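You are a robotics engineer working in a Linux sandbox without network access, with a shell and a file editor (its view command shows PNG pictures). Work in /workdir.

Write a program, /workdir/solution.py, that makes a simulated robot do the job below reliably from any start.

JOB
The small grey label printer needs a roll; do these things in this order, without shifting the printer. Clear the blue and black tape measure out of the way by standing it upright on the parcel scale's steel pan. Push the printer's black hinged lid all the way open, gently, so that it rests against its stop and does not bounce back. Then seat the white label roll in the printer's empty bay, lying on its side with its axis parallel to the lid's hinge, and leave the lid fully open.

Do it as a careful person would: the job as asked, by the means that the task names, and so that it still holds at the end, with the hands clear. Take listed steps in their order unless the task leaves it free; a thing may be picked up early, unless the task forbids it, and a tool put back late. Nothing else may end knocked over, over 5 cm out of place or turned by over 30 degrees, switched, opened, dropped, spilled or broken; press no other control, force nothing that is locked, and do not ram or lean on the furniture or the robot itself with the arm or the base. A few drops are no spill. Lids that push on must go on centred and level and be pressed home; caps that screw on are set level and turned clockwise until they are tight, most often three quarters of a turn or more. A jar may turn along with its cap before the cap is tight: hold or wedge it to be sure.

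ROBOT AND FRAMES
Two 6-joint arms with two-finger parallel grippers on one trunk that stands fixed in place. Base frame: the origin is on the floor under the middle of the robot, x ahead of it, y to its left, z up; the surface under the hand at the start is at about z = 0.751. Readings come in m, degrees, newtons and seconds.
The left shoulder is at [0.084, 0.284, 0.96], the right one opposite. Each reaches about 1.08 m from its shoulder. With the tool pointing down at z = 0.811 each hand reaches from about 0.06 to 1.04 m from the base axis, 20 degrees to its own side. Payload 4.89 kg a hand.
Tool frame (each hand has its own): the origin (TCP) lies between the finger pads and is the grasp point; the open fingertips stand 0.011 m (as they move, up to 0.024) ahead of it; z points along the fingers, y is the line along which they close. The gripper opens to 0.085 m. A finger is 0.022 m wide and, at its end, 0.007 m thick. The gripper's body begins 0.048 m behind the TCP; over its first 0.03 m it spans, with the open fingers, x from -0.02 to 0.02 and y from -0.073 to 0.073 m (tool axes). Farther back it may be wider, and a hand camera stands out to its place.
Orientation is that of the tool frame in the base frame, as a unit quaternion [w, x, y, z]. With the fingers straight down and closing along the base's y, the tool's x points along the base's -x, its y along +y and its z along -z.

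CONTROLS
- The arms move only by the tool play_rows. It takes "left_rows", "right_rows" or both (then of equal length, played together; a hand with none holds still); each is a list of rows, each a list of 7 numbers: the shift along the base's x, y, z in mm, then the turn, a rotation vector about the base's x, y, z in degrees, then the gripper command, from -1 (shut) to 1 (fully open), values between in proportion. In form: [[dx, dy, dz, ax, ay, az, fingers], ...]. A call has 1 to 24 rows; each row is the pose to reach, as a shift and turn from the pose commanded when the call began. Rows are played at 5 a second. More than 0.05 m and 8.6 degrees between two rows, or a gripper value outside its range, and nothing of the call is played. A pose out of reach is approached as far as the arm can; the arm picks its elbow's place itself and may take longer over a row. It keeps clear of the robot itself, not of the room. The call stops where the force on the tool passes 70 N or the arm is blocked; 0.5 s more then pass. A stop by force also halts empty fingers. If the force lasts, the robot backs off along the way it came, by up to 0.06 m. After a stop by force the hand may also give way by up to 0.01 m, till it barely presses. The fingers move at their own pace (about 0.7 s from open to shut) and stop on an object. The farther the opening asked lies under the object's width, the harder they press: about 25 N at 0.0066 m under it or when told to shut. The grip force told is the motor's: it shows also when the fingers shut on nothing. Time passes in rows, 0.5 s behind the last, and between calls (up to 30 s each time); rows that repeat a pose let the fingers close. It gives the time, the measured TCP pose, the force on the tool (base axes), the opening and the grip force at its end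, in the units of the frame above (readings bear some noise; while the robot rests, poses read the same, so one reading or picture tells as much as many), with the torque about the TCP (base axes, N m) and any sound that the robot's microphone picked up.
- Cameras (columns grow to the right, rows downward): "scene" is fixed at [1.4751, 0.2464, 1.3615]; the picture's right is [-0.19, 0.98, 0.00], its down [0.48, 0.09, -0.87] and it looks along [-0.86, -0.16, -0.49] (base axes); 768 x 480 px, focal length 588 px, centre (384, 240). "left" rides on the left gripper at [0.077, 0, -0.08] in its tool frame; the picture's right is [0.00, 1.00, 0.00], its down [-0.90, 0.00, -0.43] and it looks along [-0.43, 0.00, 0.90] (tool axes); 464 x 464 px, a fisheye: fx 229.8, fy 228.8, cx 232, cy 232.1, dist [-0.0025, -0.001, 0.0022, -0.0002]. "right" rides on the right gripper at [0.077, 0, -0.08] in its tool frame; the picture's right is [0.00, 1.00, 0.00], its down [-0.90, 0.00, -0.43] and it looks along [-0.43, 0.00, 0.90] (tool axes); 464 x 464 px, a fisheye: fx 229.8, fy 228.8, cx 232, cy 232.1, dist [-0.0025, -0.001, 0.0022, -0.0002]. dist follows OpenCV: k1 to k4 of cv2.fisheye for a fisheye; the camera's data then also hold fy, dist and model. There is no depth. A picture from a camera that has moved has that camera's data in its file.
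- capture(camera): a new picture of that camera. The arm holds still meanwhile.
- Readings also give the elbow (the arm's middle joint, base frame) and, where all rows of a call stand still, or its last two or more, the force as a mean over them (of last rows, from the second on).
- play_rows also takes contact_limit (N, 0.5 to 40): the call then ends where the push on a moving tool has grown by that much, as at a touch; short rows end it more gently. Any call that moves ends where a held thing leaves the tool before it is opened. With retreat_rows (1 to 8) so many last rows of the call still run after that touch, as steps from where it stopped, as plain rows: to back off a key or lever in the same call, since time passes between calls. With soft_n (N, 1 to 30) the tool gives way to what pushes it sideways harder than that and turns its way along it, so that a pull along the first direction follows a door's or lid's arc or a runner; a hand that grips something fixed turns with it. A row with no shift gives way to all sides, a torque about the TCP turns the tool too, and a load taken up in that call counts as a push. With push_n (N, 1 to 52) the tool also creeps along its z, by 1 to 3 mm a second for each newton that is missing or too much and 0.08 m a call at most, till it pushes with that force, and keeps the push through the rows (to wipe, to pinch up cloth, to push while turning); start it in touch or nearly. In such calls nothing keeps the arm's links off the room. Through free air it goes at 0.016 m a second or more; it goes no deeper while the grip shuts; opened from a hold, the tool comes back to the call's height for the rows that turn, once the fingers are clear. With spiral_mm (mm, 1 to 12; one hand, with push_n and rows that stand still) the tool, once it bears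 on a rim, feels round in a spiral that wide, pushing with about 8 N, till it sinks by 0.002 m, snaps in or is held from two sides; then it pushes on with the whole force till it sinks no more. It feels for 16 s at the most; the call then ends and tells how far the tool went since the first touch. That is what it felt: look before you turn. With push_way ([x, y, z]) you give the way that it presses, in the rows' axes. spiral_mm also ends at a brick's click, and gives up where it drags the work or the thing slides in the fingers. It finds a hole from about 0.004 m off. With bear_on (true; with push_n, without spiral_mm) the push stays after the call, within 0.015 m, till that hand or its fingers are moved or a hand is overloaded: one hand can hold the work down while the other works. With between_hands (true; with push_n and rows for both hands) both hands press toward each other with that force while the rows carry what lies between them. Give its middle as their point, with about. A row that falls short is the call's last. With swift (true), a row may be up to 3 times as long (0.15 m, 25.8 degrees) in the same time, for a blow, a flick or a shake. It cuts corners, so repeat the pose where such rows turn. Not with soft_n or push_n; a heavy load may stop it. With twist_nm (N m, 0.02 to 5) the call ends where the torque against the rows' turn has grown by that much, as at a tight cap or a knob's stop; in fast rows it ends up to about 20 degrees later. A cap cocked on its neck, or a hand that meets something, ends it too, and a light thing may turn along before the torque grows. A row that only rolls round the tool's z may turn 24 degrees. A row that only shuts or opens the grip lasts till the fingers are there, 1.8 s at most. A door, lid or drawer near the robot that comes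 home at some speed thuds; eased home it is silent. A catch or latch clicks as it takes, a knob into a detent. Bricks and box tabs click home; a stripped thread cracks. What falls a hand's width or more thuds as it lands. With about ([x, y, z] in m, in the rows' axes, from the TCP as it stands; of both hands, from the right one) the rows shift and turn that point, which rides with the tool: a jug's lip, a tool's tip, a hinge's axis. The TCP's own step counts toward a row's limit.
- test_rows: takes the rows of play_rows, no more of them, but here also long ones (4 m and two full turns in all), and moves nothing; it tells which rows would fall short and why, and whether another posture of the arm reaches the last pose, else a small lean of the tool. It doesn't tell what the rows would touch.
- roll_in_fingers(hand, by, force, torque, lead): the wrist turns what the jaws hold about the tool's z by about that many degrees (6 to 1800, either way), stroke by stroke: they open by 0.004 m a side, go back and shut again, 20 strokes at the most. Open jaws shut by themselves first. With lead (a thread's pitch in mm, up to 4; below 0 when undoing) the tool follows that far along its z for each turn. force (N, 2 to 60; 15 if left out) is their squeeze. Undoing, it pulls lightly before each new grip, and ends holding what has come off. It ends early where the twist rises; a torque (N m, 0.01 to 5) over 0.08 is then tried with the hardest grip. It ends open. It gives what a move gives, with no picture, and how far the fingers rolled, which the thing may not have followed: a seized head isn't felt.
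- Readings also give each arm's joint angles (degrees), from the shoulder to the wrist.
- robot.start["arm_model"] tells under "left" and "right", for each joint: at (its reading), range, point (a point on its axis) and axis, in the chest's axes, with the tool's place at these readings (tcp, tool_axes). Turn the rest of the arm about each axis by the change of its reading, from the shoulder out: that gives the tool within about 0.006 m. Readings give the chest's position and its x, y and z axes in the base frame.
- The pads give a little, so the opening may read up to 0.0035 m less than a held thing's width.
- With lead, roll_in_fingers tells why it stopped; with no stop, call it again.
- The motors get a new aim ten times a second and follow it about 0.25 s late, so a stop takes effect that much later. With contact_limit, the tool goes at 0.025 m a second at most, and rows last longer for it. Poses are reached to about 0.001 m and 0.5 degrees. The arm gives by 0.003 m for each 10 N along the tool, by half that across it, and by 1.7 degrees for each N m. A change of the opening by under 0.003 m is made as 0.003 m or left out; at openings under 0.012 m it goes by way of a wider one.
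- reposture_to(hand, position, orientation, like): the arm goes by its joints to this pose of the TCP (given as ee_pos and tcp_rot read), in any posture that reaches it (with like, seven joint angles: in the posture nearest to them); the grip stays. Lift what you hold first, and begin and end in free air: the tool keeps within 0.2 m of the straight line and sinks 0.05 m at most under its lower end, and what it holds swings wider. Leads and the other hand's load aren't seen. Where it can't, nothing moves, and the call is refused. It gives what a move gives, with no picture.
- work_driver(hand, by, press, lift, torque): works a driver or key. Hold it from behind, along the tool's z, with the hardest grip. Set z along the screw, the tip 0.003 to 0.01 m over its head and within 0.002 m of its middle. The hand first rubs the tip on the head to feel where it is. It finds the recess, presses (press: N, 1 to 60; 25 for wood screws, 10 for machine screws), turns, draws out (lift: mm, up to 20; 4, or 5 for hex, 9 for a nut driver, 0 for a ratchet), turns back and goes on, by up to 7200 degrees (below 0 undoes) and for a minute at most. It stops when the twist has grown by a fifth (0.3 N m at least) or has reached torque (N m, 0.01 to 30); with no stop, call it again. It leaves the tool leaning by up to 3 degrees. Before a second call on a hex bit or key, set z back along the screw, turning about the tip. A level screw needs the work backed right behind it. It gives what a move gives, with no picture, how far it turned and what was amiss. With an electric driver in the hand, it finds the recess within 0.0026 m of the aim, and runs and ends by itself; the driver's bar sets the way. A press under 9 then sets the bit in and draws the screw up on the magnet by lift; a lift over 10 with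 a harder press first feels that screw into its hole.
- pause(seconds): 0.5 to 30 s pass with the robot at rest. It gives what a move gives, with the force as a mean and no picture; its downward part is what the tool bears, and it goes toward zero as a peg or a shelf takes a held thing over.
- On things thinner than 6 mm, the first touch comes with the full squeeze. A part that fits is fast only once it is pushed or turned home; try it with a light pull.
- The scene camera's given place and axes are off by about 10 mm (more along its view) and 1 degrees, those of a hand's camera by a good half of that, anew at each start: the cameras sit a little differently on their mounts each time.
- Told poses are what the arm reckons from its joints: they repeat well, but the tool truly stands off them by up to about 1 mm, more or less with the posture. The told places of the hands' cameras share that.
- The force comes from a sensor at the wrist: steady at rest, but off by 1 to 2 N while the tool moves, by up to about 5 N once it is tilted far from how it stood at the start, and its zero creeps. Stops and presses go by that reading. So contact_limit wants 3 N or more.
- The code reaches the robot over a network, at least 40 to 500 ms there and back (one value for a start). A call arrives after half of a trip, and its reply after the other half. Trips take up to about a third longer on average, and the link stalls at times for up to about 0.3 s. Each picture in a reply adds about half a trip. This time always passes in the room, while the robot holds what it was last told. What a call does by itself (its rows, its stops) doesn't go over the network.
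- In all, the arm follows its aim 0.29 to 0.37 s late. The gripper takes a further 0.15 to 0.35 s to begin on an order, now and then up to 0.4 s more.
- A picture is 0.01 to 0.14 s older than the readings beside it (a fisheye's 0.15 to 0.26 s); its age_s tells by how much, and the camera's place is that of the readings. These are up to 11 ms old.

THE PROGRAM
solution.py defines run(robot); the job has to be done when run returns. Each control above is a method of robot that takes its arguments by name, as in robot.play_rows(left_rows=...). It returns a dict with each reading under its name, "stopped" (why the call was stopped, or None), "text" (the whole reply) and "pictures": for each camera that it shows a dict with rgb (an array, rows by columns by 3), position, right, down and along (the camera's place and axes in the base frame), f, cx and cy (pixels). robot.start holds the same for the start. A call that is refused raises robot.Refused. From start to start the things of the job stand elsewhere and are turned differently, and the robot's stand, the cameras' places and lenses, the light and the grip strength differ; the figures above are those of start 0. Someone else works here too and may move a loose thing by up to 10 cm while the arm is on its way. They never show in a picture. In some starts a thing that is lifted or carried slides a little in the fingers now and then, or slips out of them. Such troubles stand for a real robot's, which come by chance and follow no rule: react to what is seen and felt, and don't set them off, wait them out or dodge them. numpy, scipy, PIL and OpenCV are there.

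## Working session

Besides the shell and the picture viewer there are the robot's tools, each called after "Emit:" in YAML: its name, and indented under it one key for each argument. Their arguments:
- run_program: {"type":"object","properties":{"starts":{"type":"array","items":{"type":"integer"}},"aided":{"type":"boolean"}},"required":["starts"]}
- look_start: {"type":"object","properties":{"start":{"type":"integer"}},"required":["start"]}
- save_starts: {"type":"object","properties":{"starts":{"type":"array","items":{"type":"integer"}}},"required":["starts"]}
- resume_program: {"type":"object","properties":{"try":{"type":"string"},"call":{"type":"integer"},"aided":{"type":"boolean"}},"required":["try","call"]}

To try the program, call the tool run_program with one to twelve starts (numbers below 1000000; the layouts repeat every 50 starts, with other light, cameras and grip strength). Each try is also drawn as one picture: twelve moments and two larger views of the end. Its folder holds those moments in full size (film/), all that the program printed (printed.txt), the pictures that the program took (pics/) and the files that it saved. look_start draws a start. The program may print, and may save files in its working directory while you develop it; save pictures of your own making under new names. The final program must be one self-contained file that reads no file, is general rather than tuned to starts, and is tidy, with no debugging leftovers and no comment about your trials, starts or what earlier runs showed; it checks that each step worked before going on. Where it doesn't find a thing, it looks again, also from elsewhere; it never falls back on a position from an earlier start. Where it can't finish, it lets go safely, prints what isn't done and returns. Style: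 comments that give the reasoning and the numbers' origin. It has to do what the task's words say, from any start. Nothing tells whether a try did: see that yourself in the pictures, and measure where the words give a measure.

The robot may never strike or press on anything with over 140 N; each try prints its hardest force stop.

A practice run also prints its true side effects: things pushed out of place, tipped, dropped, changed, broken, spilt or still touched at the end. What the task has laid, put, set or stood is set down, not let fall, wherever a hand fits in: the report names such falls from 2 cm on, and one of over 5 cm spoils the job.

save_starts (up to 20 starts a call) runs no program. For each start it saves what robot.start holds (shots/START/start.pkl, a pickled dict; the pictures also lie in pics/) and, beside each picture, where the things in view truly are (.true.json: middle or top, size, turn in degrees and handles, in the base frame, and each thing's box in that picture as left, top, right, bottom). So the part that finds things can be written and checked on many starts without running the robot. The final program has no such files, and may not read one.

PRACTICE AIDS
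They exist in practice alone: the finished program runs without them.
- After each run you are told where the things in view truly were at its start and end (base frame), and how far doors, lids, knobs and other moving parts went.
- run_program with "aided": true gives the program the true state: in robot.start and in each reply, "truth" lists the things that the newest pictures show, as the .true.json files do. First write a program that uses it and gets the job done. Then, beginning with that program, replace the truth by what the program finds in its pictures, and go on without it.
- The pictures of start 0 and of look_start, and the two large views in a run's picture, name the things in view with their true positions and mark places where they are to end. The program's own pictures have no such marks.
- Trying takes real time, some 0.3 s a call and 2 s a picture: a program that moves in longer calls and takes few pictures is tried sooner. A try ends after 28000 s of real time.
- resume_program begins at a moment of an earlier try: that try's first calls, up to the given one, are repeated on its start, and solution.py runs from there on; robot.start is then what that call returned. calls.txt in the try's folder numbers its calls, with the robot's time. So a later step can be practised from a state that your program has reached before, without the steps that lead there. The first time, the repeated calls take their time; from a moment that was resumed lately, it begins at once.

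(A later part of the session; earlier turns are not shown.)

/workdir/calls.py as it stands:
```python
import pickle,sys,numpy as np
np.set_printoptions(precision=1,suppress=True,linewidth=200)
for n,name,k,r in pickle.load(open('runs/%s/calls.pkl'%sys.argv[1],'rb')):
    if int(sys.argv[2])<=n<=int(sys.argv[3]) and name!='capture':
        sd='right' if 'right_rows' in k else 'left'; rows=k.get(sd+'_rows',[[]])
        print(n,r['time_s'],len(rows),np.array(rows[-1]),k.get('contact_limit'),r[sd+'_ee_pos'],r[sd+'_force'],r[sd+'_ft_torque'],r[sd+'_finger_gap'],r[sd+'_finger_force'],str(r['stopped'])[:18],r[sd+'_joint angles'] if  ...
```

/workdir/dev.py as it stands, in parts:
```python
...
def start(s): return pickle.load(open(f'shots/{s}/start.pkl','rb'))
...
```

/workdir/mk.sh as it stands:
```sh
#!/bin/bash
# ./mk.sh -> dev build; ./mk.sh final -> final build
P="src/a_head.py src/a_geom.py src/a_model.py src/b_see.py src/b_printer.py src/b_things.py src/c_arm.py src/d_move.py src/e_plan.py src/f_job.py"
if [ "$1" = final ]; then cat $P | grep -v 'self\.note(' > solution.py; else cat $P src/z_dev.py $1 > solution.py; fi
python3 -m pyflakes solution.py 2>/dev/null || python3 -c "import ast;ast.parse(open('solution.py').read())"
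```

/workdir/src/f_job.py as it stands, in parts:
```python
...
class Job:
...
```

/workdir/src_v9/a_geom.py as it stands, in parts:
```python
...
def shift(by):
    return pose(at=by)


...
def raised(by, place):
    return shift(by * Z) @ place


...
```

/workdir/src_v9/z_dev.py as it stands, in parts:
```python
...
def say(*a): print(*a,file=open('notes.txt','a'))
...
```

```bash
cd /workdir && d=$(basename $(ls -d runs/051*)); python3 calls.py $d 48 57;  python3 calls.py $d 70 79; grep -l "held thing" runs/*/notes.txt | wc -l; ls runs/*/notes.txt | wc -l
```

```text
48 532.4 1 [ 0.1 -0.   0.7  0.1 -0.2 -0.   1. ] None [0.8743, 0.1232, 0.9236] [0.4, -1.0, 0.9] [0.16, 0.11, 0.08] 0.085 0.1 None 
49 536.1 15 [ 26.8   9.7 -63.9  -0.    0.    0.    1. ] 4.0 [0.9018, 0.133, 0.8595] [0.4, -0.9, 1.0] [0.13, 0.11, 0.06] 0.085 0.0 None 
50 538.0 4 [ 0.  0.  0.  0.  0.  0. -1.] None [0.9017, 0.133, 0.8598] [0.5, -0.3, 1.4] [0.09, 0.17, 0.09] 0.0796 38.7 None 
51 539.4 4 [ 0.  0. 30.  0.  0.  0. -1.] None [0.9013, 0.133, 0.8894] [0.6, -0.8, -2.9] [0.14, 0.11, 0.06] 0.0796 38.4 None 
52 556.8 24 [-280.    23.6  -62.2   59.6   74.3  -76.3   -1. ] 5 [0.6218, 0.1566, 0.8273] [-2.0, -3.4, -4.1] [0.2, -0.2, -0.25] 0.0796 38.7 None 
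53 559.1 5 [-22.7   1.9 -10.6   3.6  10.3  -3.1  -1. ] 5 [0.5989, 0.1579, 0.8166] [-2.5, -4.0, -3.8] [0.16, -0.22, -0.34] 0.0796 38.9 None 
54 563.9 24 [ -0.3   0.4 -46.4  -0.1   0.2  -0.1  -1. ] 3.0 [0.5984, 0.1587, 0.7804] [-2.5, -3.9, -3.5] [0.21, -0.2, -0.33] 0.0796 38.6 stopped in row 21  
55 565.1 15 [  0.2  -0.4 -14.   -0.2   0.1   0.2  -1. ] 3.5 [0.5985, 0.1587, 0.7804] [-2.5, -4.2, -3.3] [0.24, -0.19, -0.3] 0.0796 38.5 stopped in row 3 ( 
56 567.0 4 [0. 0. 0. 0. 0. 0. 1.] None [0.5985, 0.1587, 0.7805] [-2.2, -3.9, -0.2] [0.28, -0.19, -0.29] 0.085 0.1 None 
57 568.7 5 [  0.1 -73.5  33.5  -0.1  -0.1   0.    1. ] None [0.5989, 0.0851, 0.8137] [-2.2, -4.0, -0.3] [0.33, -0.2, -0.29] 0.085 0.0 None 
70 604.0 15 [  6.1  14.5 -68.2   0.    0.    0.    1. ] 4.0 [0.6001, 0.1925, 0.7801] [-0.1, -1.3, 0.3] [0.2, 0.0, 0.0] 0.085 0.0 None 
71 605.9 4 [ 0.  0.  0.  0.  0.  0. -1.] None [0.6006, 0.1926, 0.781] [-0.1, -0.7, 2.9] [0.2, 0.03, 0.03] 0.0796 38.3 None 
72 607.4 4 [ 0.  0. 30.  0.  0.  0. -1.] None [0.6002, 0.1928, 0.8103] [0.4, -1.0, -4.1] [0.17, 0.03, 0.01] 0.0796 38.1 None 
73 624.1 15 [204.  -38.3 135.8  -0.4  -8.   -4.6  -1. ] 5 [0.8045, 0.1548, 0.9458] [0.4, -1.1, -3.0] [0.16, 0.07, 0.06] 0.0796 38.2 None 
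74 630.6 8 [97.7 -9.  -0.   0.2  0.2 -0.1 -1. ] 5 [0.9024, 0.1457, 0.9457] [0.1, -1.2, -3.1] [0.17, 0.03, 0.05] 0.0796 37.9 None 
75 632.1 4 [ 11.7  -1.  -29.9  -0.3  -0.1  -0.1  -1. ] None [0.9139, 0.1439, 0.9158] [0.3, -1.3, -2.8] [0.17, 0.08, 0.08] 0.0796 37.7 None 
76 634.8 15 [  0.   0. -60.   0.   0.   0.  -1.] 3.5 [0.914, 0.1442, 0.8738] [0.8, -0.9, 0.8] [0.12, 0.13, 0.06] 0.0394 1.1 stopped in row 11  
77 637.4 4 [0. 0. 0. 0. 0. 0. 1.] None [0.914, 0.1443, 0.8742] [0.5, -1.0, 0.8] [0.13, 0.1, 0.06] 0.085 0.1 None 
78 640.3 11 [-12.   -9.2  47.7   0.    0.    0.    1. ] 6.0 [0.9015, 0.1353, 0.9218] [0.8, -1.0, 0.3] [0.14, 0.12, 0.05] 0.085 0.0 None 
79 645.7 21 [-32.1   2.6 128.8   7.5  11.3 -54.4   1. ] None [0.8698, 0.1379, 1.0502] [0.1, -1.1, 0.2] [0.17, 0.02, 0.03] 0.085 0.1 None 
21
109
```

```bash
cd /workdir && cat > t98.py <<'E'
import pickle,glob,numpy as np,re
rows=[]
for f in sorted(glob.glob('runs/0[345]*/calls.pkl')):
    C=pickle.load(open(f,'rb')); cur=None
    for n,name,k,r in C:
        if name!='play_rows': continue
        sd='right' if 'right_rows' in k else 'left'; g=k[sd+'_rows'][-1][-1]; gap=r[sd+'_finger_gap']
        if g==-1 and (gap>0.075 or cur):
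            cur=cur or []; cur.append((r['time_s'],r[sd+'_finger_force'],'held' in str(r['stopped']),r[sd+'_ee_pos']))
        elif cur:
            t=np.array([c[0] for c in cur]); F=np.array([c[1] for c in cur]); drop=any(c[2] for c in cur)
            rows.append((f.split('/')[1],round(t[-1]-t[0]),round(F[F>10][-1]-F[1],1) if len(F)>1 and (F>10).any() else None,drop)); cur=None
print(len(rows)); print('ok  ',[(r[1],r[2]) for r in rows if not r[3]]); print('drop',[r[:3] for r in rows if r[3]])
E
python3 t98.py | sed 's/np.float64//g'
```

```text
80
ok   [(28, (1.0)), (35, (0.1)), (34, (-0.4)), (41, (-0.4)), (28, (0.3)), (33, (-1.6)), (38, (0.3)), (28, (0.6)), (30, (-0.1)), (36, (-0.5)), (33, (-0.2)), (34, (-0.7)), (36, (20.7)), (37, (-1.2)), (31, (0.5)), (22, (-0.4)), (39, (0.5)), (32, (-0.4)), (28, (14.3)), (33, (0.4)), (27, (0.3)), (25, (-0.1)), (36, (-0.2)), (36, (0.1)), (26, (0.4)), (7, (0.0)), (26, (-1.1)), (29, (0.3)), (34, (0.3)), (27, (-0.8)), (33, (-0.5)), (9, (0.2)), (9, (-0.1)), (28, (-0.1)), (28, (-0.1)), (28, (-0.1)), (45, (0.4)), (33, (-0.4)), (30, (0.2)), (38, (0.3)), (41, (0.7)), (27, (0.8)), (37, (-0.1)), (30, (-0.4)), (8, (0.6)), (28, (0.3)), (32, (-0.2)), (29, (0.4)), (50, (-1.0)), (36, (-0.9)), (39, (-0.5)), (34, (0.0)), (30, (-0.9)), (34, (-0.3)), (24, (0.9)), (16, (0.2)), (37, (-0.3)), (15, (-0.2)), (36, (0.6)), (11, (-0.2)), (33, (0.0)), (12, (-0.1)), (34, (-0.3)), (54, (0.2)), (38, (0.1)), (49, (0.1)), (43, (0.5)), (5, (-2.3)), (5, (-2.5)), (27, (0.1))]
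drop [('031_start10', 9, (-0.5)), ('034_start116', 8, (0.6)), ('040_start104', 10, (-0.1)), ('041_start133', 4, (0.0)), ('043_start169', 2, (0.0)), ('044_start169', 2, (31.3)), ('044_start169', 8, (0.0)), ('044_start169', 4, (0.0)), ('045_start205', 7, (-0.6)), ('051_start44', 29, (-0.4))]
```

```bash
cd /workdir && cat > src/x14.py <<'E'

_lower=Job.lower_into_bay
def lower(self,seat,above):
    if not hasattr(self,'missed'):
        self.missed=True; sg=1 if int(abs(self.robot.start['left_ee_pos'][0])*1e4)%3==0 else -1
        seat=shift(self.room.printer[:3,1]*0.019*sg)@seat; say('#0 0s MISPLACE',sg)
        seat=raised(0.004,seat)
    _lower(self,seat,above)
Job.lower_into_bay=lower
TRIES=8
E
./mk.sh src/x14.py
```

```text
(no output)
```

Emit:
run_program:
  starts: [0,1,5,10,13,14,19,27]
  aided: true

```text
start 0: the program ran to its end; ended at 681 s after 240 calls; force stops 0; side effects: none; picture: runs/052_start0/film.png
truly, at the start (base frame, m): tape measure middle [0.889, 0.233, 0.908], turned -88.0 degrees; scale platter top [0.848, -0.099, 0.812], turned -88.0 degrees; printer lid middle [0.888, 0.233, 0.869], turned to -0.0 degrees (shut 0.0, open 100.0); label roll middle [0.359, 0.141, 0.791], turned 122.0 degrees; bench lamp switch middle [0.506, 0.455, 1.144], turned to 8.0 degrees (shut -8.0, open 8.0); daylight lamp box middle [0.565, -0.32, 0.864], turned -88.0 degrees; short carton flap middle [0.818, -0.366, 1.048], turned to 120.0 degrees (shut 0.0, open 120.0); tare button middle [0.686, -0.167, 0.799], slid to -0.0 (shut 0.0, open 0.003); scale switch middle [0.689, -0.233, 0.799], turned to 8.0 degrees (shut -8.0, open 8.0); cleaning rag middle [0.385, 0.334, 0.752], its own corners [[0.244, 0.375, 0.751], [0.245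, 0.372, 0.753], [0.501, 0.417, 0.753], [0.501, 0.419, 0.752]], 52% lying open; daylight lamp box middle [0.569, -0.455, 0.864], turned -83.0 degrees
truly, at the end (base frame, m): tape measure middle [0.849, -0.099, 0.845], turned -168.0 degrees; scale platter top [0.848, -0.099, 0.812], turned -88.0 degrees; printer lid middle [0.961, 0.236, 0.929], turned to 100.0 degrees (shut 0.0, open 100.0); label roll middle [0.572, 0.198, 0.791], turned -89.0 degrees; long carton flap middle [0.681, -0.636, 1.053], turned to 120.0 degrees (shut 0.0, open 120.0); daylight lamp box middle [0.569, -0.455, 0.864], turned -83.0 degrees; daylight lamp box middle [0.577, -0.59, 0.864], turned -92.0 degrees; daylight lamp box middle [0.565, -0.32, 0.864], turned -88.0 degrees
truly, parts that move: printer lid turns from 0 (shut) to 100 (open) degrees: -0 at the start, -0 to 100 on the way, 100 at the end; bench lamp switch turns from -8 (shut) to 8 (open) degrees: 8 at the start, 8 to 8 on the way, 8 at the end; short carton flap turns from 0 (shut) to 120 (open) degrees: 120 at the start, 120 to 120 on the way, 120 at the end; tare button slides from 0 (shut) to 3 (open) mm: -0 at the start, -0 to -0 on the way, -0 at the end; scale switch turns from -8 (shut) to 8 (open) degrees: 8 at the start, 8 to 8 on the way, 8 at the end; long carton flap turns from 0 (shut) to 120 (open) degrees: 120 at the start, 120 to 120 on the way, 120 at the end; printer switch turns from -8 (shut) to 8 (open) degrees: -8 at the start, -8 to -8 on the way, -8 at the end; print button slides from 0 (shut) to 3 (open) mm: -0 at the start, -0 to -0 on the way, -0 at the end
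Giving up: the fingers did not get round the roll. Not done: seat the roll.

start 1: the program ran to its end; ended at 545 s after 195 calls; force stops 0; side effects: none; picture: runs/052_start1/film.png
truly, at the start (base frame, m): tape measure middle [0.872, 0.262, 0.899], turned -88.0 degrees; scale platter top [0.83, -0.07, 0.802], turned -88.0 degrees; printer lid middle [0.871, 0.262, 0.86], turned to -0.0 degrees (shut 0.0, open 100.0); label roll middle [0.457, -0.162, 0.781], turned 20.0 degrees; bench lamp switch middle [0.489, 0.485, 1.135], turned to 8.0 degrees (shut -8.0, open 8.0); daylight lamp box middle [0.547, -0.291, 0.854], turned -88.0 degrees; print button middle [0.756, 0.303, 0.869], slid to -0.0 (shut 0.0, open 0.003); printer switch middle [0.759, 0.213, 0.869], turned to -8.0 degrees (shut -8.0, open 8.0); short carton flap middle [0.8, -0.337, 1.039], turned to 120.0 degrees (shut 0.0, open 120.0); tare button middle [0.668, -0.138, 0.79], slid to -0.0 (shut 0.0, open 0.003); scale switch middle [0.671, -0.203, 0.79], turned to 8.0 degrees (shut -8.0, open 8.0)
truly, at the end (base frame, m): tape measure middle [0.824, -0.064, 0.836], turned -146.0 degrees; scale platter top [0.83, -0.07, 0.802], turned -88.0 degrees; printer lid middle [0.945, 0.264, 0.92], turned to 100.0 degrees (shut 0.0, open 100.0); label roll middle [0.772, 0.292, 0.918], turned -35.0 degrees; label roll bay top [0.868, 0.262, 0.76], turned -89.0 degrees; bench lamp switch middle [0.489, 0.485, 1.135], turned to 8.0 degrees (shut -8.0, open 8.0); long carton flap middle [0.662, -0.607, 1.043], turned to 120.0 degrees (shut 0.0, open 120.0); daylight lamp box middle [0.55, -0.426, 0.854], turned -83.0 degrees; daylight lamp box middle [0.558, -0.56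, 0.854], turned -92.0 degrees
truly, parts that move: printer lid turns from 0 (shut) to 100 (open) degrees: -0 at the start, -0 to 100 on the way, 100 at the end; bench lamp switch turns from -8 (shut) to 8 (open) degrees: 8 at the start, 8 to 8 on the way, 8 at the end; print button slides from 0 (shut) to 3 (open) mm: -0 at the start, -0 to 3 on the way, 3 at the end; printer switch turns from -8 (shut) to 8 (open) degrees: -8 at the start, -8 to -8 on the way, -8 at the end; short carton flap turns from 0 (shut) to 120 (open) degrees: 120 at the start, 120 to 120 on the way, 120 at the end; tare button slides from 0 (shut) to 3 (open) mm: -0 at the start, -0 to -0 on the way, -0 at the end; scale switch turns from -8 (shut) to 8 (open) degrees: 8 at the start, 8 to 8 on the way, 8 at the end; long carton flap turns from 0 (shut) to 120 (open) degrees: 120 at the start, 120 to 120 on the way, 120 at the end
Giving up: the printer's outline does not fit its pictures. Not done: seat the roll.

start 5: the program ran to its end; ended at 565 s after 185 calls; force stops 0; side effects: none; picture: runs/052_start5/film.png
truly, at the start (base frame, m): tape measure middle [0.923, 0.067, 0.91], turned -97.0 degrees; scale platter top [0.804, -0.328, 0.813], turned -100.0 degrees; printer lid middle [0.921, 0.067, 0.871], turned to -0.0 degrees (shut 0.0, open 100.0); label roll middle [0.341, -0.079, 0.792], turned -104.0 degrees; bench lamp switch middle [0.579, 0.347, 1.146], turned to 8.0 degrees (shut -8.0, open 8.0); daylight lamp box middle [0.517, -0.429, 0.865], turned -97.0 degrees; short carton flap middle [0.759, -0.514, 1.05], turned to 120.0 degrees (shut 0.0, open 120.0); tare button middle [0.632, -0.362, 0.801], slid to -0.0 (shut 0.0, open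 0.003); print button middle [0.814, 0.125, 0.88], slid to -0.0 (shut 0.0, open 0.003)
truly, at the end (base frame, m): tape measure middle [0.759, -0.272, 0.847], turned 142.0 degrees; scale platter top [0.804, -0.328, 0.813], turned -100.0 degrees; printer lid middle [0.995, 0.06, 0.931], turned to 100.0 degrees (shut 0.0, open 100.0); label roll middle [0.918, 0.071, 0.812], turned -96.0 degrees; long carton flap middle [0.581, -0.759, 1.055], turned to 120.0 degrees (shut 0.0, open 120.0); daylight lamp box middle [0.499, -0.563, 0.865], turned -92.0 degrees; short carton flap middle [0.759, -0.514, 1.05], turned to 120.0 degrees (shut 0.0, open 120.0); daylight lamp box middle [0.517, -0.429, 0.865], turned -97.0 degrees; daylight lamp box middle [0.486, -0.697, 0.865], turned -101.0 degrees
truly, parts that move: printer lid turns from 0 (shut) to 100 (open) degrees: -0 at the start, -0 to 100 on the way, 100 at the end; bench lamp switch turns from -8 (shut) to 8 (open) degrees: 8 at the start, 8 to 8 on the way, 8 at the end; short carton flap turns from 0 (shut) to 120 (open) degrees: 120 at the start, 120 to 120 on the way, 120 at the end; tare button slides from 0 (shut) to 3 (open) mm: -0 at the start, -0 to -0 on the way, -0 at the end; print button slides from 0 (shut) to 3 (open) mm: -0 at the start, -0 to -0 on the way, -0 at the end; long carton flap turns from 0 (shut) to 120 (open) degrees: 120 at the start, 120 to 120 on the way, 120 at the end; printer switch turns from -8 (shut) to 8 (open) degrees: -8 at the start, -8 to -8 on the way, -8 at the end; long carton flap turns from 0 (shut) to 120 (open) degrees: 120 at the start, 120 to 120 on the way, 120 at the end

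start 10: the program ran to its end; ended at 484 s after 183 calls; force stops 0; side effects: none; picture: runs/052_start10/film.png
truly, at the start (base frame, m): tape measure middle [0.95, 0.273, 0.909], turned -83.0 degrees; scale platter top [0.92, -0.116, 0.812], turned -76.0 degrees; printer lid middle [0.949, 0.273, 0.87], turned to -0.0 degrees (shut 0.0, open 100.0); label roll middle [0.47, -0.049, 0.791], turned -145.0 degrees; bench lamp switch middle [0.551, 0.466, 1.145], turned to 8.0 degrees (shut -8.0, open 8.0); daylight lamp box middle [0.669, -0.303, 0.864], turned -83.0 degrees; cleaning rag middle [0.44, 0.336, 0.753], its own corners [[0.296, 0.367, 0.752], [0.298, 0.364, 0.754], [0.549, 0.428, 0.754], [0.55, 0.43, 0.752]], 52% lying open; tare button middle [0.775, -0.215, 0.8], slid to -0.0 (shut 0.0, open 0.003); scale switch middle [0.79, -0.278, 0.8], turned to 8.0 degrees (shut -8.0, open 8.0); print button middle [0.831, 0.305, 0.879], slid to -0.0 (shut 0.0, open 0.003); short carton flap middle [0.925, -0.329, 1.049], turned to 120.0 degrees (shut 0.0, open 120.0); daylight lamp box middle [0.682, -0.437, 0.864], turned -78.0 degrees
truly, at the end (base frame, m): tape measure middle [0.852, -0.084, 0.846], turned 166.0 degrees; scale platter top [0.92, -0.116, 0.812], turned -76.0 degrees; printer lid middle [1.022, 0.283, 0.93], turned to 100.0 degrees (shut 0.0, open 100.0); label roll middle [0.946, 0.267, 0.811], turned -83.0 degrees; long carton flap middle [0.808, -0.609, 1.054], turned to 120.0 degrees (shut 0.0, open 120.0)
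truly, parts that move: printer lid turns from 0 (shut) to 100 (open) degrees: -0 at the start, -0 to 100 on the way, 100 at the end; bench lamp switch turns from -8 (shut) to 8 (open) degrees: 8 at the start, 8 to 8 on the way, 8 at the end; tare button slides from 0 (shut) to 3 (open) mm: -0 at the start, -0 to -0 on the way, -0 at the end; scale switch turns from -8 (shut) to 8 (open) degrees: 8 at the start, 8 to 8 on the way, 8 at the end; print button slides from 0 (shut) to 3 (open) mm: -0 at the start, -0 to -0 on the way, -0 at the end; short carton flap turns from 0 (shut) to 120 (open) degrees: 120 at the start, 120 to 120 on the way, 120 at the end; long carton flap turns from 0 (shut) to 120 (open) degrees: 120 at the start, 120 to 120 on the way, 120 at the end; printer switch turns from -8 (shut) to 8 (open) degrees: -8 at the start, -8 to -8 on the way, -8 at the end

start 13: the program ran to its end; ended at 600 s after 191 calls; force stops 0; side effects: none; picture: runs/052_start13/film.png
truly, at the start (base frame, m): tape measure middle [0.687, -0.065, 0.903], turned 52.0 degrees; scale platter top [0.933, 0.161, 0.807], turned 52.0 degrees; printer lid middle [0.688, -0.066, 0.864], turned to -0.0 degrees (shut 0.0, open 100.0); label roll middle [0.96, -0.207, 0.786], turned 58.0 degrees; long carton flap middle [0.697, 0.435, 0.993], turned to -0.2 degrees (shut 0.0, open 120.0); long carton flap middle [0.791, 0.361, 0.993], turned to -0.2 degrees (shut 0.0, open 120.0); label printer plug middle [0.588, -0.289, 0.819], turned 142.0 degrees; print button middle [0.749, -0.171, 0.873], slid to -0.0 (shut 0.0, open 0.003); bench lamp switch middle [0.836, -0.483, 1.139], turned to 8.0 degrees (shut -8.0, open 8.0); label printer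 cord middle [0.629, -0.209, 0.757]; printer switch middle [0.805, -0.1, 0.873], turned to -8.0 degrees (shut -8.0, open 8.0)
truly, at the end (base frame, m): tape measure middle [0.902, 0.123, 0.84], turned 32.0 degrees; scale platter top [0.933, 0.161, 0.807], turned 52.0 degrees; printer lid middle [0.63, -0.021, 0.925], turned to 100.0 degrees (shut 0.0, open 100.0); label roll middle [0.691, -0.068, 0.805], turned -128.0 degrees; long carton flap middle [0.697, 0.435, 0.993], turned to -0.2 degrees (shut 0.0, open 120.0); bench lamp switch middle [0.836, -0.483, 1.139], turned to 8.0 degrees (shut -8.0, open 8.0)
truly, parts that move: printer lid turns from 0 (shut) to 100 (open) degrees: -0 at the start, -0 to 100 on the way, 100 at the end; long carton flap turns from 0 (shut) to 120 (open) degrees: -0.2 at the start, -0.2 to -0.2 on the way, -0.2 at the end; long carton flap turns from 0 (shut) to 120 (open) degrees: -0.2 at the start, -0.2 to -0.2 on the way, -0.2 at the end; print button slides from 0 (shut) to 3 (open) mm: -0 at the start, -0 to -0 on the way, -0 at the end; bench lamp switch turns from -8 (shut) to 8 (open) degrees: 8 at the start, 8 to 8 on the way, 8 at the end; printer switch turns from -8 (shut) to 8 (open) degrees: -8 at the start, -8 to -8 on the way, -8 at the end; long carton flap turns from 0 (shut) to 120 (open) degrees: -0.2 at the start, -0.2 to -0.2 on the way, -0.2 at the end; tare button slides from 0 (shut) to 3 (open) mm: -0 at the start, -0 to -0 on the way, -0 at the end

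start 14: the program ran to its end; ended at 621 s after 212 calls; force stops 0; side effects: none; picture: runs/052_start14/film.png
truly, at the start (base frame, m): tape measure middle [0.846, 0.19, 0.907], turned -88.0 degrees; scale platter top [0.802, -0.158, 0.811], turned -88.0 degrees; printer lid middle [0.845, 0.19, 0.869], turned to -0.0 degrees (shut 0.0, open 100.0); label roll middle [0.261, -0.136, 0.79], turned 163.0 degrees; bench lamp switch middle [0.464, 0.414, 1.143], turned to 8.0 degrees (shut -8.0, open 8.0); tare button middle [0.64, -0.225, 0.798], slid to -0.0 (shut 0.0, open 0.003); daylight lamp box middle [0.52, -0.362, 0.863], turned -88.0 degrees; short carton flap middle [0.773, -0.409, 1.047], turned to 120.0 degrees (shut 0.0, open 120.0); scale switch middle [0.642, -0.29, 0.798], turned to 8.0 degrees (shut -8.0, open 8.0); printer switch middle [0.733, 0.141, 0.877], turned to -8.0 degrees (shut -8.0, open 8.0); parcel scale middle [0.772, -0.159, 0.782], turned -88.0 degrees; print button middle [0.73, 0.23, 0.877], slid to -0.0 (shut 0.0, open 0.003)
truly, at the end (base frame, m): tape measure middle [0.801, -0.157, 0.844], turned -148.0 degrees; scale platter top [0.802, -0.158, 0.811], turned -88.0 degrees; printer lid middle [0.918, 0.193, 0.929], turned to 100.0 degrees (shut 0.0, open 100.0); label roll middle [0.841, 0.185, 0.809], turned -88.0 degrees; bench lamp switch middle [0.464, 0.414, 1.143], turned to 8.0 degrees (shut -8.0, open 8.0); long carton flap middle [0.634, -0.679, 1.052], turned to 120.0 degrees (shut 0.0, open 120.0); daylight lamp box middle [0.523, -0.497, 0.863], turned -83.0 degrees; short carton flap middle [0.773, -0.409, 1.047], turned to 120.0 degrees (shut 0.0, open 120.0); daylight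 lamp box middle [0.52, -0.362, 0.863], turned -88.0 degrees; daylight lamp box middle [0.531, -0.632, 0.863], turned -92.0 degrees
truly, parts that move: printer lid turns from 0 (shut) to 100 (open) degrees: -0 at the start, -0 to 100 on the way, 100 at the end; bench lamp switch turns from -8 (shut) to 8 (open) degrees: 8 at the start, 8 to 8 on the way, 8 at the end; tare button slides from 0 (shut) to 3 (open) mm: -0 at the start, -0 to -0 on the way, -0 at the end; short carton flap turns from 0 (shut) to 120 (open) degrees: 120 at the start, 120 to 120 on the way, 120 at the end; scale switch turns from -8 (shut) to 8 (open) degrees: 8 at the start, 8 to 8 on the way, 8 at the end; printer switch turns from -8 (shut) to 8 (open) degrees: -8 at the start, -8 to -8 on the way, -8 at the end; print button slides from 0 (shut) to 3 (open) mm: -0 at the start, -0 to -0 on the way, -0 at the end; long carton flap turns from 0 (shut) to 120 (open) degrees: 120 at the start, 120 to 120 on the way, 120 at the end

start 19: the program ran to its end; ended at 679 s after 244 calls; force stops 0; side effects: none; picture: runs/052_start19/film.png
truly, at the start (base frame, m): tape measure middle [0.71, -0.037, 0.908], turned 51.0 degrees; scale platter top [0.961, 0.184, 0.812], turned 51.0 degrees; printer lid middle [0.712, -0.038, 0.869], turned to -0.0 degrees (shut 0.0, open 100.0); label roll middle [1.003, -0.182, 0.792], turned 175.0 degrees; long carton flap middle [0.73, 0.462, 0.998], turned to -0.2 degrees (shut 0.0, open 120.0); long carton flap middle [0.822, 0.387, 0.998], turned to -0.2 degrees (shut 0.0, open 120.0); label printer plug middle [0.607, -0.259, 0.824], turned 141.0 degrees; bench lamp switch middle [0.851, -0.458, 1.144], turned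 to 8.0 degrees (shut -8.0, open 8.0); print button middle [0.771, -0.145, 0.878], slid to -0.0 (shut 0.0, open 0.003)
truly, at the end (base frame, m): tape measure middle [0.864, 0.138, 0.845], turned 52.0 degrees; scale platter top [0.961, 0.184, 0.812], turned 51.0 degrees; printer lid middle [0.655, 0.008, 0.93], turned to 100.0 degrees (shut 0.0, open 100.0); label roll middle [0.714, -0.042, 0.81], turned -129.0 degrees; long carton flap middle [0.73, 0.462, 0.998], turned to -0.2 degrees (shut 0.0, open 120.0); bench lamp switch middle [0.851, -0.458, 1.144], turned to 8.0 degrees (shut -8.0, open 8.0)
truly, parts that move: printer lid turns from 0 (shut) to 100 (open) degrees: -0 at the start, -0 to 100 on the way, 100 at the end; long carton flap turns from 0 (shut) to 120 (open) degrees: -0.2 at the start, -0.2 to -0.2 on the way, -0.2 at the end; long carton flap turns from 0 (shut) to 120 (open) degrees: -0.2 at the start, -0.2 to -0.2 on the way, -0.2 at the end; bench lamp switch turns from -8 (shut) to 8 (open) degrees: 8 at the start, 8 to 8 on the way, 8 at the end; print button slides from 0 (shut) to 3 (open) mm: -0 at the start, -0 to -0 on the way, -0 at the end; long carton flap turns from 0 (shut) to 120 (open) degrees: -0.2 at the start, -0.2 to -0.2 on the way, -0.2 at the end; printer switch turns from -8 (shut) to 8 (open) degrees: -8 at the start, -8 to -8 on the way, -8 at the end; tare button slides from 0 (shut) to 3 (open) mm: -0 at the start, -0 to -0 on the way, -0 at the end

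start 27: the program ran to its end; ended at 574 s after 198 calls; force stops 0; side effects: none; picture: runs/052_start27/film.png
truly, at the start (base frame, m): tape measure middle [0.851, 0.139, 0.917], turned -91.0 degrees; scale platter top [0.702, -0.11, 0.82], turned 2.0 degrees; printer lid middle [0.849, 0.139, 0.878], turned to -0.0 degrees (shut 0.0, open 100.0); label roll middle [0.476, 0.118, 0.799], turned -127.0 degrees; bench lamp switch middle [0.482, 0.385, 1.153], turned to 8.0 degrees (shut -8.0, open 8.0); short carton flap middle [0.743, -0.454, 1.057], turned to 120.0 degrees (shut 0.0, open 120.0); daylight lamp box middle [0.493, -0.393, 0.872], turned -91.0 degrees; parcel scale middle [0.703, -0.14, 0.791], turned 2.0 degrees; print button middle [0.737, 0.187, 0.887], slid to -0.0 (shut 0.0, open 0.003); printer switch middle [0.735, 0.097, 0.887], turned to -8.0 degrees (shut -8.0, open 8.0); tare button middle [0.77, -0.272, 0.808], slid to -0.0 (shut 0.0, open 0.003)
truly, at the end (base frame, m): tape measure middle [0.698, -0.113, 0.854], turned -116.0 degrees; scale platter top [0.702, -0.11, 0.82], turned 2.0 degrees; printer lid middle [0.923, 0.137, 0.938], turned to 100.0 degrees (shut 0.0, open 100.0); label roll middle [0.845, 0.142, 0.819], turned 89.0 degrees; long carton flap middle [0.588, -0.715, 1.062], turned to 120.0 degrees (shut 0.0, open 120.0); short carton flap middle [0.743, -0.454, 1.057], turned to 120.0 degrees (shut 0.0, open 120.0); daylight lamp box middle [0.488, -0.528, 0.872], turned -86.0 degrees; daylight lamp box middle [0.493, -0.393, 0.872], turned -91.0 degrees; daylight lamp box middle [0.488, -0.663, 0.872], turned -95.0 degrees; daylight lamp box middle [0.684, -0.526, 0.883], turned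 -1.0 degrees
truly, parts that move: printer lid turns from 0 (shut) to 100 (open) degrees: -0 at the start, -0 to 100 on the way, 100 at the end; bench lamp switch turns from -8 (shut) to 8 (open) degrees: 8 at the start, 8 to 8 on the way, 8 at the end; short carton flap turns from 0 (shut) to 120 (open) degrees: 120 at the start, 120 to 120 on the way, 120 at the end; print button slides from 0 (shut) to 3 (open) mm: -0 at the start, -0 to -0 on the way, -0 at the end; printer switch turns from -8 (shut) to 8 (open) degrees: -8 at the start, -8 to -8 on the way, -8 at the end; tare button slides from 0 (shut) to 3 (open) mm: -0 at the start, -0 to -0 on the way, -0 at the end; long carton flap turns from 0 (shut) to 120 (open) degrees: 120 at the start, 120 to 120 on the way, 120 at the end; scale switch turns from -8 (shut) to 8 (open) degrees: 8 at the start, 8 to 8 on the way, 8 at the end
```

```bash
cd /workdir && for f in runs/052*/notes.txt; do echo == $f; sed -n '/MISPLACE/,$p' $f | grep -v " check \|glimpse\|found\| pan \| near " | sed 's/lid 100.0 //; s/\[0. 0. 0.\] //g; s/merit \[[^]]*\]//' | cut -c1-130 | head -22; done
```

```text
== runs/052_start0/notes.txt
#0 0s MISPLACE -1
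#104 322s seat [1. 1. 0.] F [ 0.6  0.8 -3.1] gap 0.0797 -0.0002
#114 0s bay roll at [-0.063 -0.004 -0.028] up [-1.  0.  1.]  err [ 0.6 -0.7  4.5] -0.4 tilt 39 0
#120 364s in [1. 1. 0.] F [0.2 1.1 1.1] gap 0.0845 0.0049
#122 368s level [1. 1. 0.] F [-0.9  0.8 -1.9] gap 0.0828 0.0007
#124 372s level [1. 1. 0.] F [ 2.4 -0.2 -1. ] gap 0.0828 0.005
#133 0s bay roll at [-0.064 -0.001 -0.029] up [ 1. -0. -1.]  err [ 0.8 -0.5  3.6] 0.2 tilt 36 0
#140 411s in [1. 1. 0.] F [0.7 1.5 1.2] gap 0.0852 0.0058
#141 413s TROUBLE the fingers did not get round the roll [1. 0. 0.] F [0.  1.1 0.1] gap 0.0852
#148 0s bay roll at [-0.066 -0.001 -0.029] up [1. 1. 0.]  err [ 1.  -0.5  3.1] 0.1 tilt 38 0
#154 451s in [1. 0. 0.] F [0.8 1.1 0.9] gap 0.0852 0.0044
#156 455s level [1. 0. 0.] F [-0.1  1.3 -2. ] gap 0.0828 0.0003
#159 461s level F [-0.2  0.1  3. ] gap 0.0823 0.0034
#168 0s bay roll at [-0.063 -0.001 -0.028] up [-1. -0.  1.]  err [ 1.2 -0.9  4.1] -0.4 tilt 36 0
#174 498s in F [2.  0.5 1.2] gap 0.0847 0.0028
#176 502s level F [-0.3  1.2 -2.4] gap 0.0821 0.0019
#179 508s level [0. 1. 0.] F [-0.5  1.9 -1.2] gap 0.0821 0.0121
#188 0s bay roll at [-0.064 -0.008 -0.028] up [-1.  0.  1.]  err [ 0.3 -0.6  3.7] -1.5 tilt 44 0
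#192 544s in [0. 1. 0.] F [0.  0.8 1.1] gap 0.0852 0.0003
#194 548s level [0. 1. 0.] F [ 0.5  1.2 -2.8] gap 0.084 0.001
#196 552s level [1. 0. 0.] [0. 1. 0.] F [ 0.2  1.7 -0.8] gap 0.0835 0.0097
#205 0s bay roll at [-0.063 -0.009 -0.028] up [ 1.  1. -0.]  err [0.7 0.1 3. ] 0.0 tilt 47 0
== runs/052_start1/notes.txt
#0 0s MISPLACE 1
#110 324s TROUBLE the load has slipped out of the fingers [ 1. -1.  0.] [2. 2. 0.] F [-0.  -0.1 -0.7] gap 0.0852
#117 0s bay roll at [-0.065  0.004 -0.031] up [-1.  0. -1.]  err [-1.7  0.2  1.1] 1.1 tilt 58 0
#121 355s in [ 1. -1.  0.] [2. 2. 0.] F [-0.4 -1.1  0.4] gap 0.0852 0.0002
#123 359s level [ 1. -1.  0.] [2. 2. 0.] F [-0.5 -0.8 -3.1] gap 0.0812 0.0009
#126 364s level [ 1. -1.  0.] [2. 2. 0.] F [-0.5 -0.6 -2.2] gap 0.0812 0.0093
#135 0s bay roll at [-0.062 -0.002 -0.035] up [-1. -0.  0.]  err [1.  0.3 0.2] -82.1 tilt 90 0
#141 402s grip [ 1. -1.  0.] [2. 2. 0.] F [-1.7 -1.   2.5] gap 0.0796 30.0
   #143 ['heard: click', 'stopped in row 10 (left hand): the held thing left the tool']
#145 420s TROUBLE the load has slipped out of the fingers [ 1. -1.  0.] [ 2.  2. -4.] F [-0.1 -0.8 -0.4] gap 0.0848
#155 0s TROUBLE the printer's outline does not fit its pictures [ 1. -1.  0.] [ 2.  2. -4.] F [-0.3 -0.4  0.2] gap 0.0848
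#164 0s TROUBLE the printer's outline does not fit its pictures [ 1. -1.  0.] [ 2.  2. -4.] F [-0.7 -0.3 -0.3] gap 0.0848
#174 0s TROUBLE the printer's outline does not fit its pictures [ 1. -1.  0.] [ 2.  2. -4.] F [-0.5 -0.2 -0.2] gap 0.0848
#183 0s TROUBLE the printer's outline does not fit its pictures [ 1. -1.  0.] [ 2.  2. -4.] F [-0.5 -0.6 -0.1] gap 0.0848
#193 0s TROUBLE the printer's outline does not fit its pictures [ 1. -1.  0.] [ 2.  2. -4.] F [-0.4 -0.6 -0.1] gap 0.0848
#195 544s end [ 1. -1.  0.] [ 2.  2. -4.] F [-0.2  0.2  0.3] gap 0.0848
== runs/052_start10/notes.txt
#0 0s MISPLACE -1
#107 307s seat [1. 2. 0.] [1. 0. 0.] F [ 0.2  0.5 -4. ] gap 0.08 -0.0002
#117 0s bay roll at [-0.064 -0.001 -0.031] up [-1.  0.  1.]  err [-0.4  0.2  0.1] 0.2 tilt 37 0
#121 340s in [1. 2. 0.] [1. 0. 0.] F [-1.4 -0.3 -0.1] gap 0.0844 0.0004
#123 344s level [1. 2. 0.] [1. 0. 0.] F [-0.7 -0.6 -4. ] gap 0.0828 0.0013
#125 347s level [1. 2. 0.] [1. 0. 0.] F [-2.8 -0.9 -0.5] gap 0.0828 0.0014
#134 0s bay roll at [-0.062  0.001 -0.031] up [-1. -0.  1.]  err [ 0.  -1.  -0.3] -1.6 tilt 35 0
#139 378s in [1. 2. 0.] [1. 0. 0.] F [1.7 0.6 2.7] gap 0.0852 0.0012
#141 382s level [1. 2. 0.] [1. 0. 0.] F [-1.2 -0.7 -3.2] gap 0.0824 0.0004
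#142 383s level [1. 2. 0.] [1. 0. 0.] F [-1.   0.8 -1.4] gap 0.0824 0.001
#151 0s bay roll at [-0.063  0.001 -0.031] up [ 1. -0. -1.]  err [-0.5 -0.4 -0.7] -1.4 tilt 36 0
#155 413s in [1. 2. 0.] [1. 0. 0.] F [0.3 0.3 1.2] gap 0.0852 0.0007
#157 416s level [1. 2. 0.] [1. 0. 0.] F [-1.  -0.2 -3.6] gap 0.0824 0.0006
   #158 ['stopped in row 4 (left hand): the held thing left the tool']
#160 420s level lid 99.9 [1. 1. 0.] [1. 0. 0.] F [-2.   0.4  2.8] gap 0.0 0.0192
#169 0s bay roll at [-0.066 -0.    -0.059] up [0. 0. 1.]  err [-7.2  1.6 -1.5] 0.3 tilt 1 1
#183 484s end [1. 1. 0.] [1. 0. 0.] F [-0.7 -0.1 -0.6] gap 0.0852
== runs/052_start13/notes.txt
#0 0s MISPLACE 1
#107 305s seat F [ 0.9 -0.3 -3.7] gap 0.0795 0.0005
#117 0s bay roll at [-0.064  0.003 -0.031] up [-1.  0. -1.]  err [-0.5 -0.6  0.7] 0.4 tilt 41 0
#122 342s in F [2.3 0.1 4. ] gap 0.084 0.0029
#124 346s level F [ 0.4  0.4 -3.1] gap 0.0825 0.0007
#126 350s level F [-0.3 -1.  -3.1] gap 0.0816 0.0107
#135 0s bay roll at [-0.07  -0.016 -0.035] up [-1. -0.  0.]  err [ 1.3  0.6 -1.2] -61.4 tilt 90 0
#142 396s grip F [0.6 0.7 1.2] gap 0.0801 30.0
#148 434s down F [-0.7 -1.1 -1.9] gap 0.0795 0.0011
#164 477s grip F [ 0.4 -0.2 -0.1] gap 0.0792 0.0
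#169 522s seat F [ 0.6 -0.3 -3.6] gap 0.0792 0.0
#179 0s bay roll at [-0.066  0.    -0.059] up [0. 0. 1.]  err [ 0.9  0.4 -1.2] 0.0 tilt 32 1
#191 600s end F [ 0.9 -0.  -0.3] gap 0.0837
== runs/052_start14/notes.txt
#0 0s MISPLACE -1
#124 385s seat [0. 1. 0.] F [-0.1 -0.1 -3.9] gap 0.0791 0.0
#134 0s bay roll at [-0.062 -0.002 -0.03 ] up [1. 1. 0.]  err [ 0.7 -1.4  1.1] -1.0 tilt 40 0
#139 422s in [0. 1. 0.] F [ 1.  -1.5  2. ] gap 0.084 0.0146
#140 424s TROUBLE the fingers did not get round the roll [0. 1. 0.] F [ 0.1  1.1 -0.1] gap 0.0836
#147 0s bay roll at [-0.066 -0.002 -0.032] up [ 1. -0. -1.]  err [ 1.2 -0.5 -0. ] -0.5 tilt 46 0
#154 462s in [0. 1. 0.] F [0.3 0.2 0.2] gap 0.0836 0.0067
#155 463s TROUBLE the fingers did not get round the roll [0. 1. 0.] F [-0.1  0.4 -0.8] gap 0.0836
#162 0s bay roll at [-0.064 -0.002 -0.03 ] up [ 1.  0. -1.]  err [ 0.9 -1.9  1.1] -0.5 tilt 45 0
#167 496s in [0. 1. 0.] F [-0.2  0.6  0. ] gap 0.0836 0.0023
#169 500s level [0. 1. 0.] F [-0.3  1.2 -4.7] gap 0.0833 0.0004
#172 506s level [0. 1. 0.] F [-1.8  0.2 -2.9] gap 0.0833 0.01
#181 0s bay roll at [-0.065 -0.005 -0.03 ] up [-1.  0.  1.]  err [ 0.4 -1.8  1.7] -0.5 tilt 43 0
#186 543s in [0. 1. 0.] F [ 2.  -0.4  0. ] gap 0.0851 0.0041
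#188 547s level [0. 1. 0.] F [-0.1  0.7 -4.1] gap 0.0833 0.0009
#190 551s level [0. 1. 0.] F [ 0.9 -0.8 -5.5] gap 0.0829 0.005
#199 0s bay roll at [-0.066  0.    -0.059] up [0. 0. 1.]  err [-4.1 -0.6 -1.1] 0.1 tilt 22 1
#212 620s end [-1.  0.  0.] F [ 0.1  0.3 -0.7] gap 0.0851
== runs/052_start19/notes.txt
#0 0s MISPLACE -1
#104 287s seat [-1.  0.  0.] [-1.  1.  0.] F [-0.  -0.3 -3.2] gap 0.0796 0.0009
#114 0s bay roll at [-0.062 -0.    -0.031] up [-1.  0.  1.]  err [ 0.4  1.1 -0.1] -0.2 tilt 38 0
#122 326s in [-1.  0.  0.] [-1.  1.  0.] F [ 3.4 -0.9  0.8] gap 0.0835 0.0058
#123 328s TROUBLE the fingers did not get round the roll [-1.  0.  0.] F [ 0.3  0.5 -0.5] gap 0.0842
#130 0s bay roll at [-0.065 -0.001 -0.032] up [-1. -0.  1.]  err [ 0.   0.5 -0.1] -0.3 tilt 42 0
#139 364s in [-1.  0.  0.] F [ 0.7  0.1 -1.1] gap 0.0842 0.0063
#140 366s TROUBLE the fingers did not get round the roll F [-0.1  0.  -0.9] gap 0.0842
#147 0s bay roll at [-0.067 -0.003 -0.031] up [ 1. -0. -1.]  err [0.2 1.  2.3] 1.1 tilt 45 0
#154 397s in F [ 0.5  0.7 -0.4] gap 0.0842 0.0109
#155 398s TROUBLE the fingers did not get round the roll F [ 0.3 -0.  -0.9] gap 0.0842
#162 0s bay roll at [-0.066 -0.002 -0.031] up [ 1. -0. -1.]  err [0.4 0.2 0.6] -0.3 tilt 46 0
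#167 430s in F [ 0.6 -0.1  1.3] gap 0.0842 0.0008
#169 434s level F [ 0.1  1.1 -3.5] gap 0.0831 0.0007
#172 438s level F [-1.8  1.4 -1. ] gap 0.0823 0.0102
#181 0s bay roll at [-0.072  0.017 -0.035] up [-1.  0.  0.]  err [-0.6 -0.1 -0.9] -86.3 tilt 90 0
#188 480s grip F [-0.2  0.6  0.6] gap 0.0796 30.0
#190 503s SAG F [ 1.7 -3.2 -7.9] gap 0.0796
#195 520s down F [ 1.9 -3.  -6.5] gap 0.0796 0.0012
#211 559s grip F [ 0.8 -0.7 -0.7] gap 0.0792 0.0
#217 607s seat F [ 0.7  0.3 -4.1] gap 0.0792 0.0005
#227 0s bay roll at [-0.066 -0.    -0.059] up [0. 0. 1.]  err [-0.9 -0.3 -0.9] -0.1 tilt 21 1
== runs/052_start27/notes.txt
#0 0s MISPLACE -1
#100 277s seat [ 0. -1.  0.] F [-0.2  0.7 -2.3] gap 0.08 0.0007
#110 0s bay roll at [-0.062 -0.002 -0.028] up [-1.  0.  1.]  err [-0.2 -1.3  2.5] -1.3 tilt 37 0
#115 313s in [ 0. -1.  0.] F [ 0.9 -2.1  2.6] gap 0.0848 0.0061
#116 314s TROUBLE the fingers did not get round the roll [ 0. -1.  0.] F [0.4 1.2 0.2] gap 0.0844
#123 0s bay roll at [-0.067 -0.003 -0.031] up [ 1.  0. -1.]  err [-0.1 -0.3  1.7] -0.1 tilt 40 0
#128 345s in [ 0. -1.  0.] F [-1.3 -0.3  4.8] gap 0.0848 0.0017
#130 348s level [ 0. -1.  0.] F [ 0.3  0.6 -3.1] gap 0.0832 0.0009
#132 351s level [ 0. -1.  0.] F [-0.6  0.1 -2.1] gap 0.0828 0.0133
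#141 0s bay roll at [-0.07   0.008 -0.035] up [-1. -0.  0.]  err [ 1.  -0.5 -0.6] 6.8 tilt 90 0
#147 391s grip [ 0. -1.  0.] F [0.6 0.7 2.6] gap 0.08 42.0
#152 442s down [ 0. -1.  0.] F [ 2.3  2.8 -0.1] gap 0.08 0.0013
#169 483s grip [ 0. -1.  0.] F [-1.1 -0.6  2.5] gap 0.0796 18.6594
#175 510s seat [ 0. -1.  0.] F [-0.2  0.6  0.1] gap 0.0796 0.0014
#185 0s bay roll at [-0.066  0.    -0.059] up [0. 0. 1.]  err [-2.4 -0.4 -1.6] -0.1 tilt 65 1
#198 574s end [ 0. -1.  0.] F [0.4 0.4 0.1] gap 0.084
== runs/052_start5/notes.txt
#0 0s MISPLACE -1
#102 312s seat [0. 1. 0.] F [-1.1  1.1 -3.2] gap 0.0797 -0.0002
#112 0s bay roll at [-0.062 -0.002 -0.031] up [-1.  0.  1.]  err [ 0.5 -0.6  1. ] 0.0 tilt 37 0
#116 348s in [0. 1. 0.] F [-0.   0.1  2.1] gap 0.0838 0.0017
#118 352s level [0. 1. 0.] F [-1.1  0.2 -3.7] gap 0.0826 0.0008
#121 358s level [0. 1. 0.] F [-0.9  1.2 -3. ] gap 0.0819 0.0079
#130 0s bay roll at [-0.073  0.017 -0.035] up [-1.  0.  0.]  err [-0.1 -1.   0.3] -69.1 tilt 90 0
#136 396s grip [0. 1. 0.] F [-2.2  0.9 -0.1] gap 0.0797 24.0
#141 424s down [0. 1. 0.] F [-2.7  4.  -4.1] gap 0.0797 -0.0005
#157 463s grip [0. 1. 0.] F [-0.7  0.9  0.6] gap 0.0797 12.9859
#162 497s seat [0. 1. 0.] F [-1.2  1.2 -3.9] gap 0.0797 -0.0003
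#172 0s bay roll at [-0.066  0.    -0.059] up [0. 0. 1.]  err [ 3.4  0.3 -0.7] -0.6 tilt 70 1
#185 565s end [0. 1. 0.] [1. 0. 0.] F [-0.1 -0.1 -0.3] gap 0.0838
```

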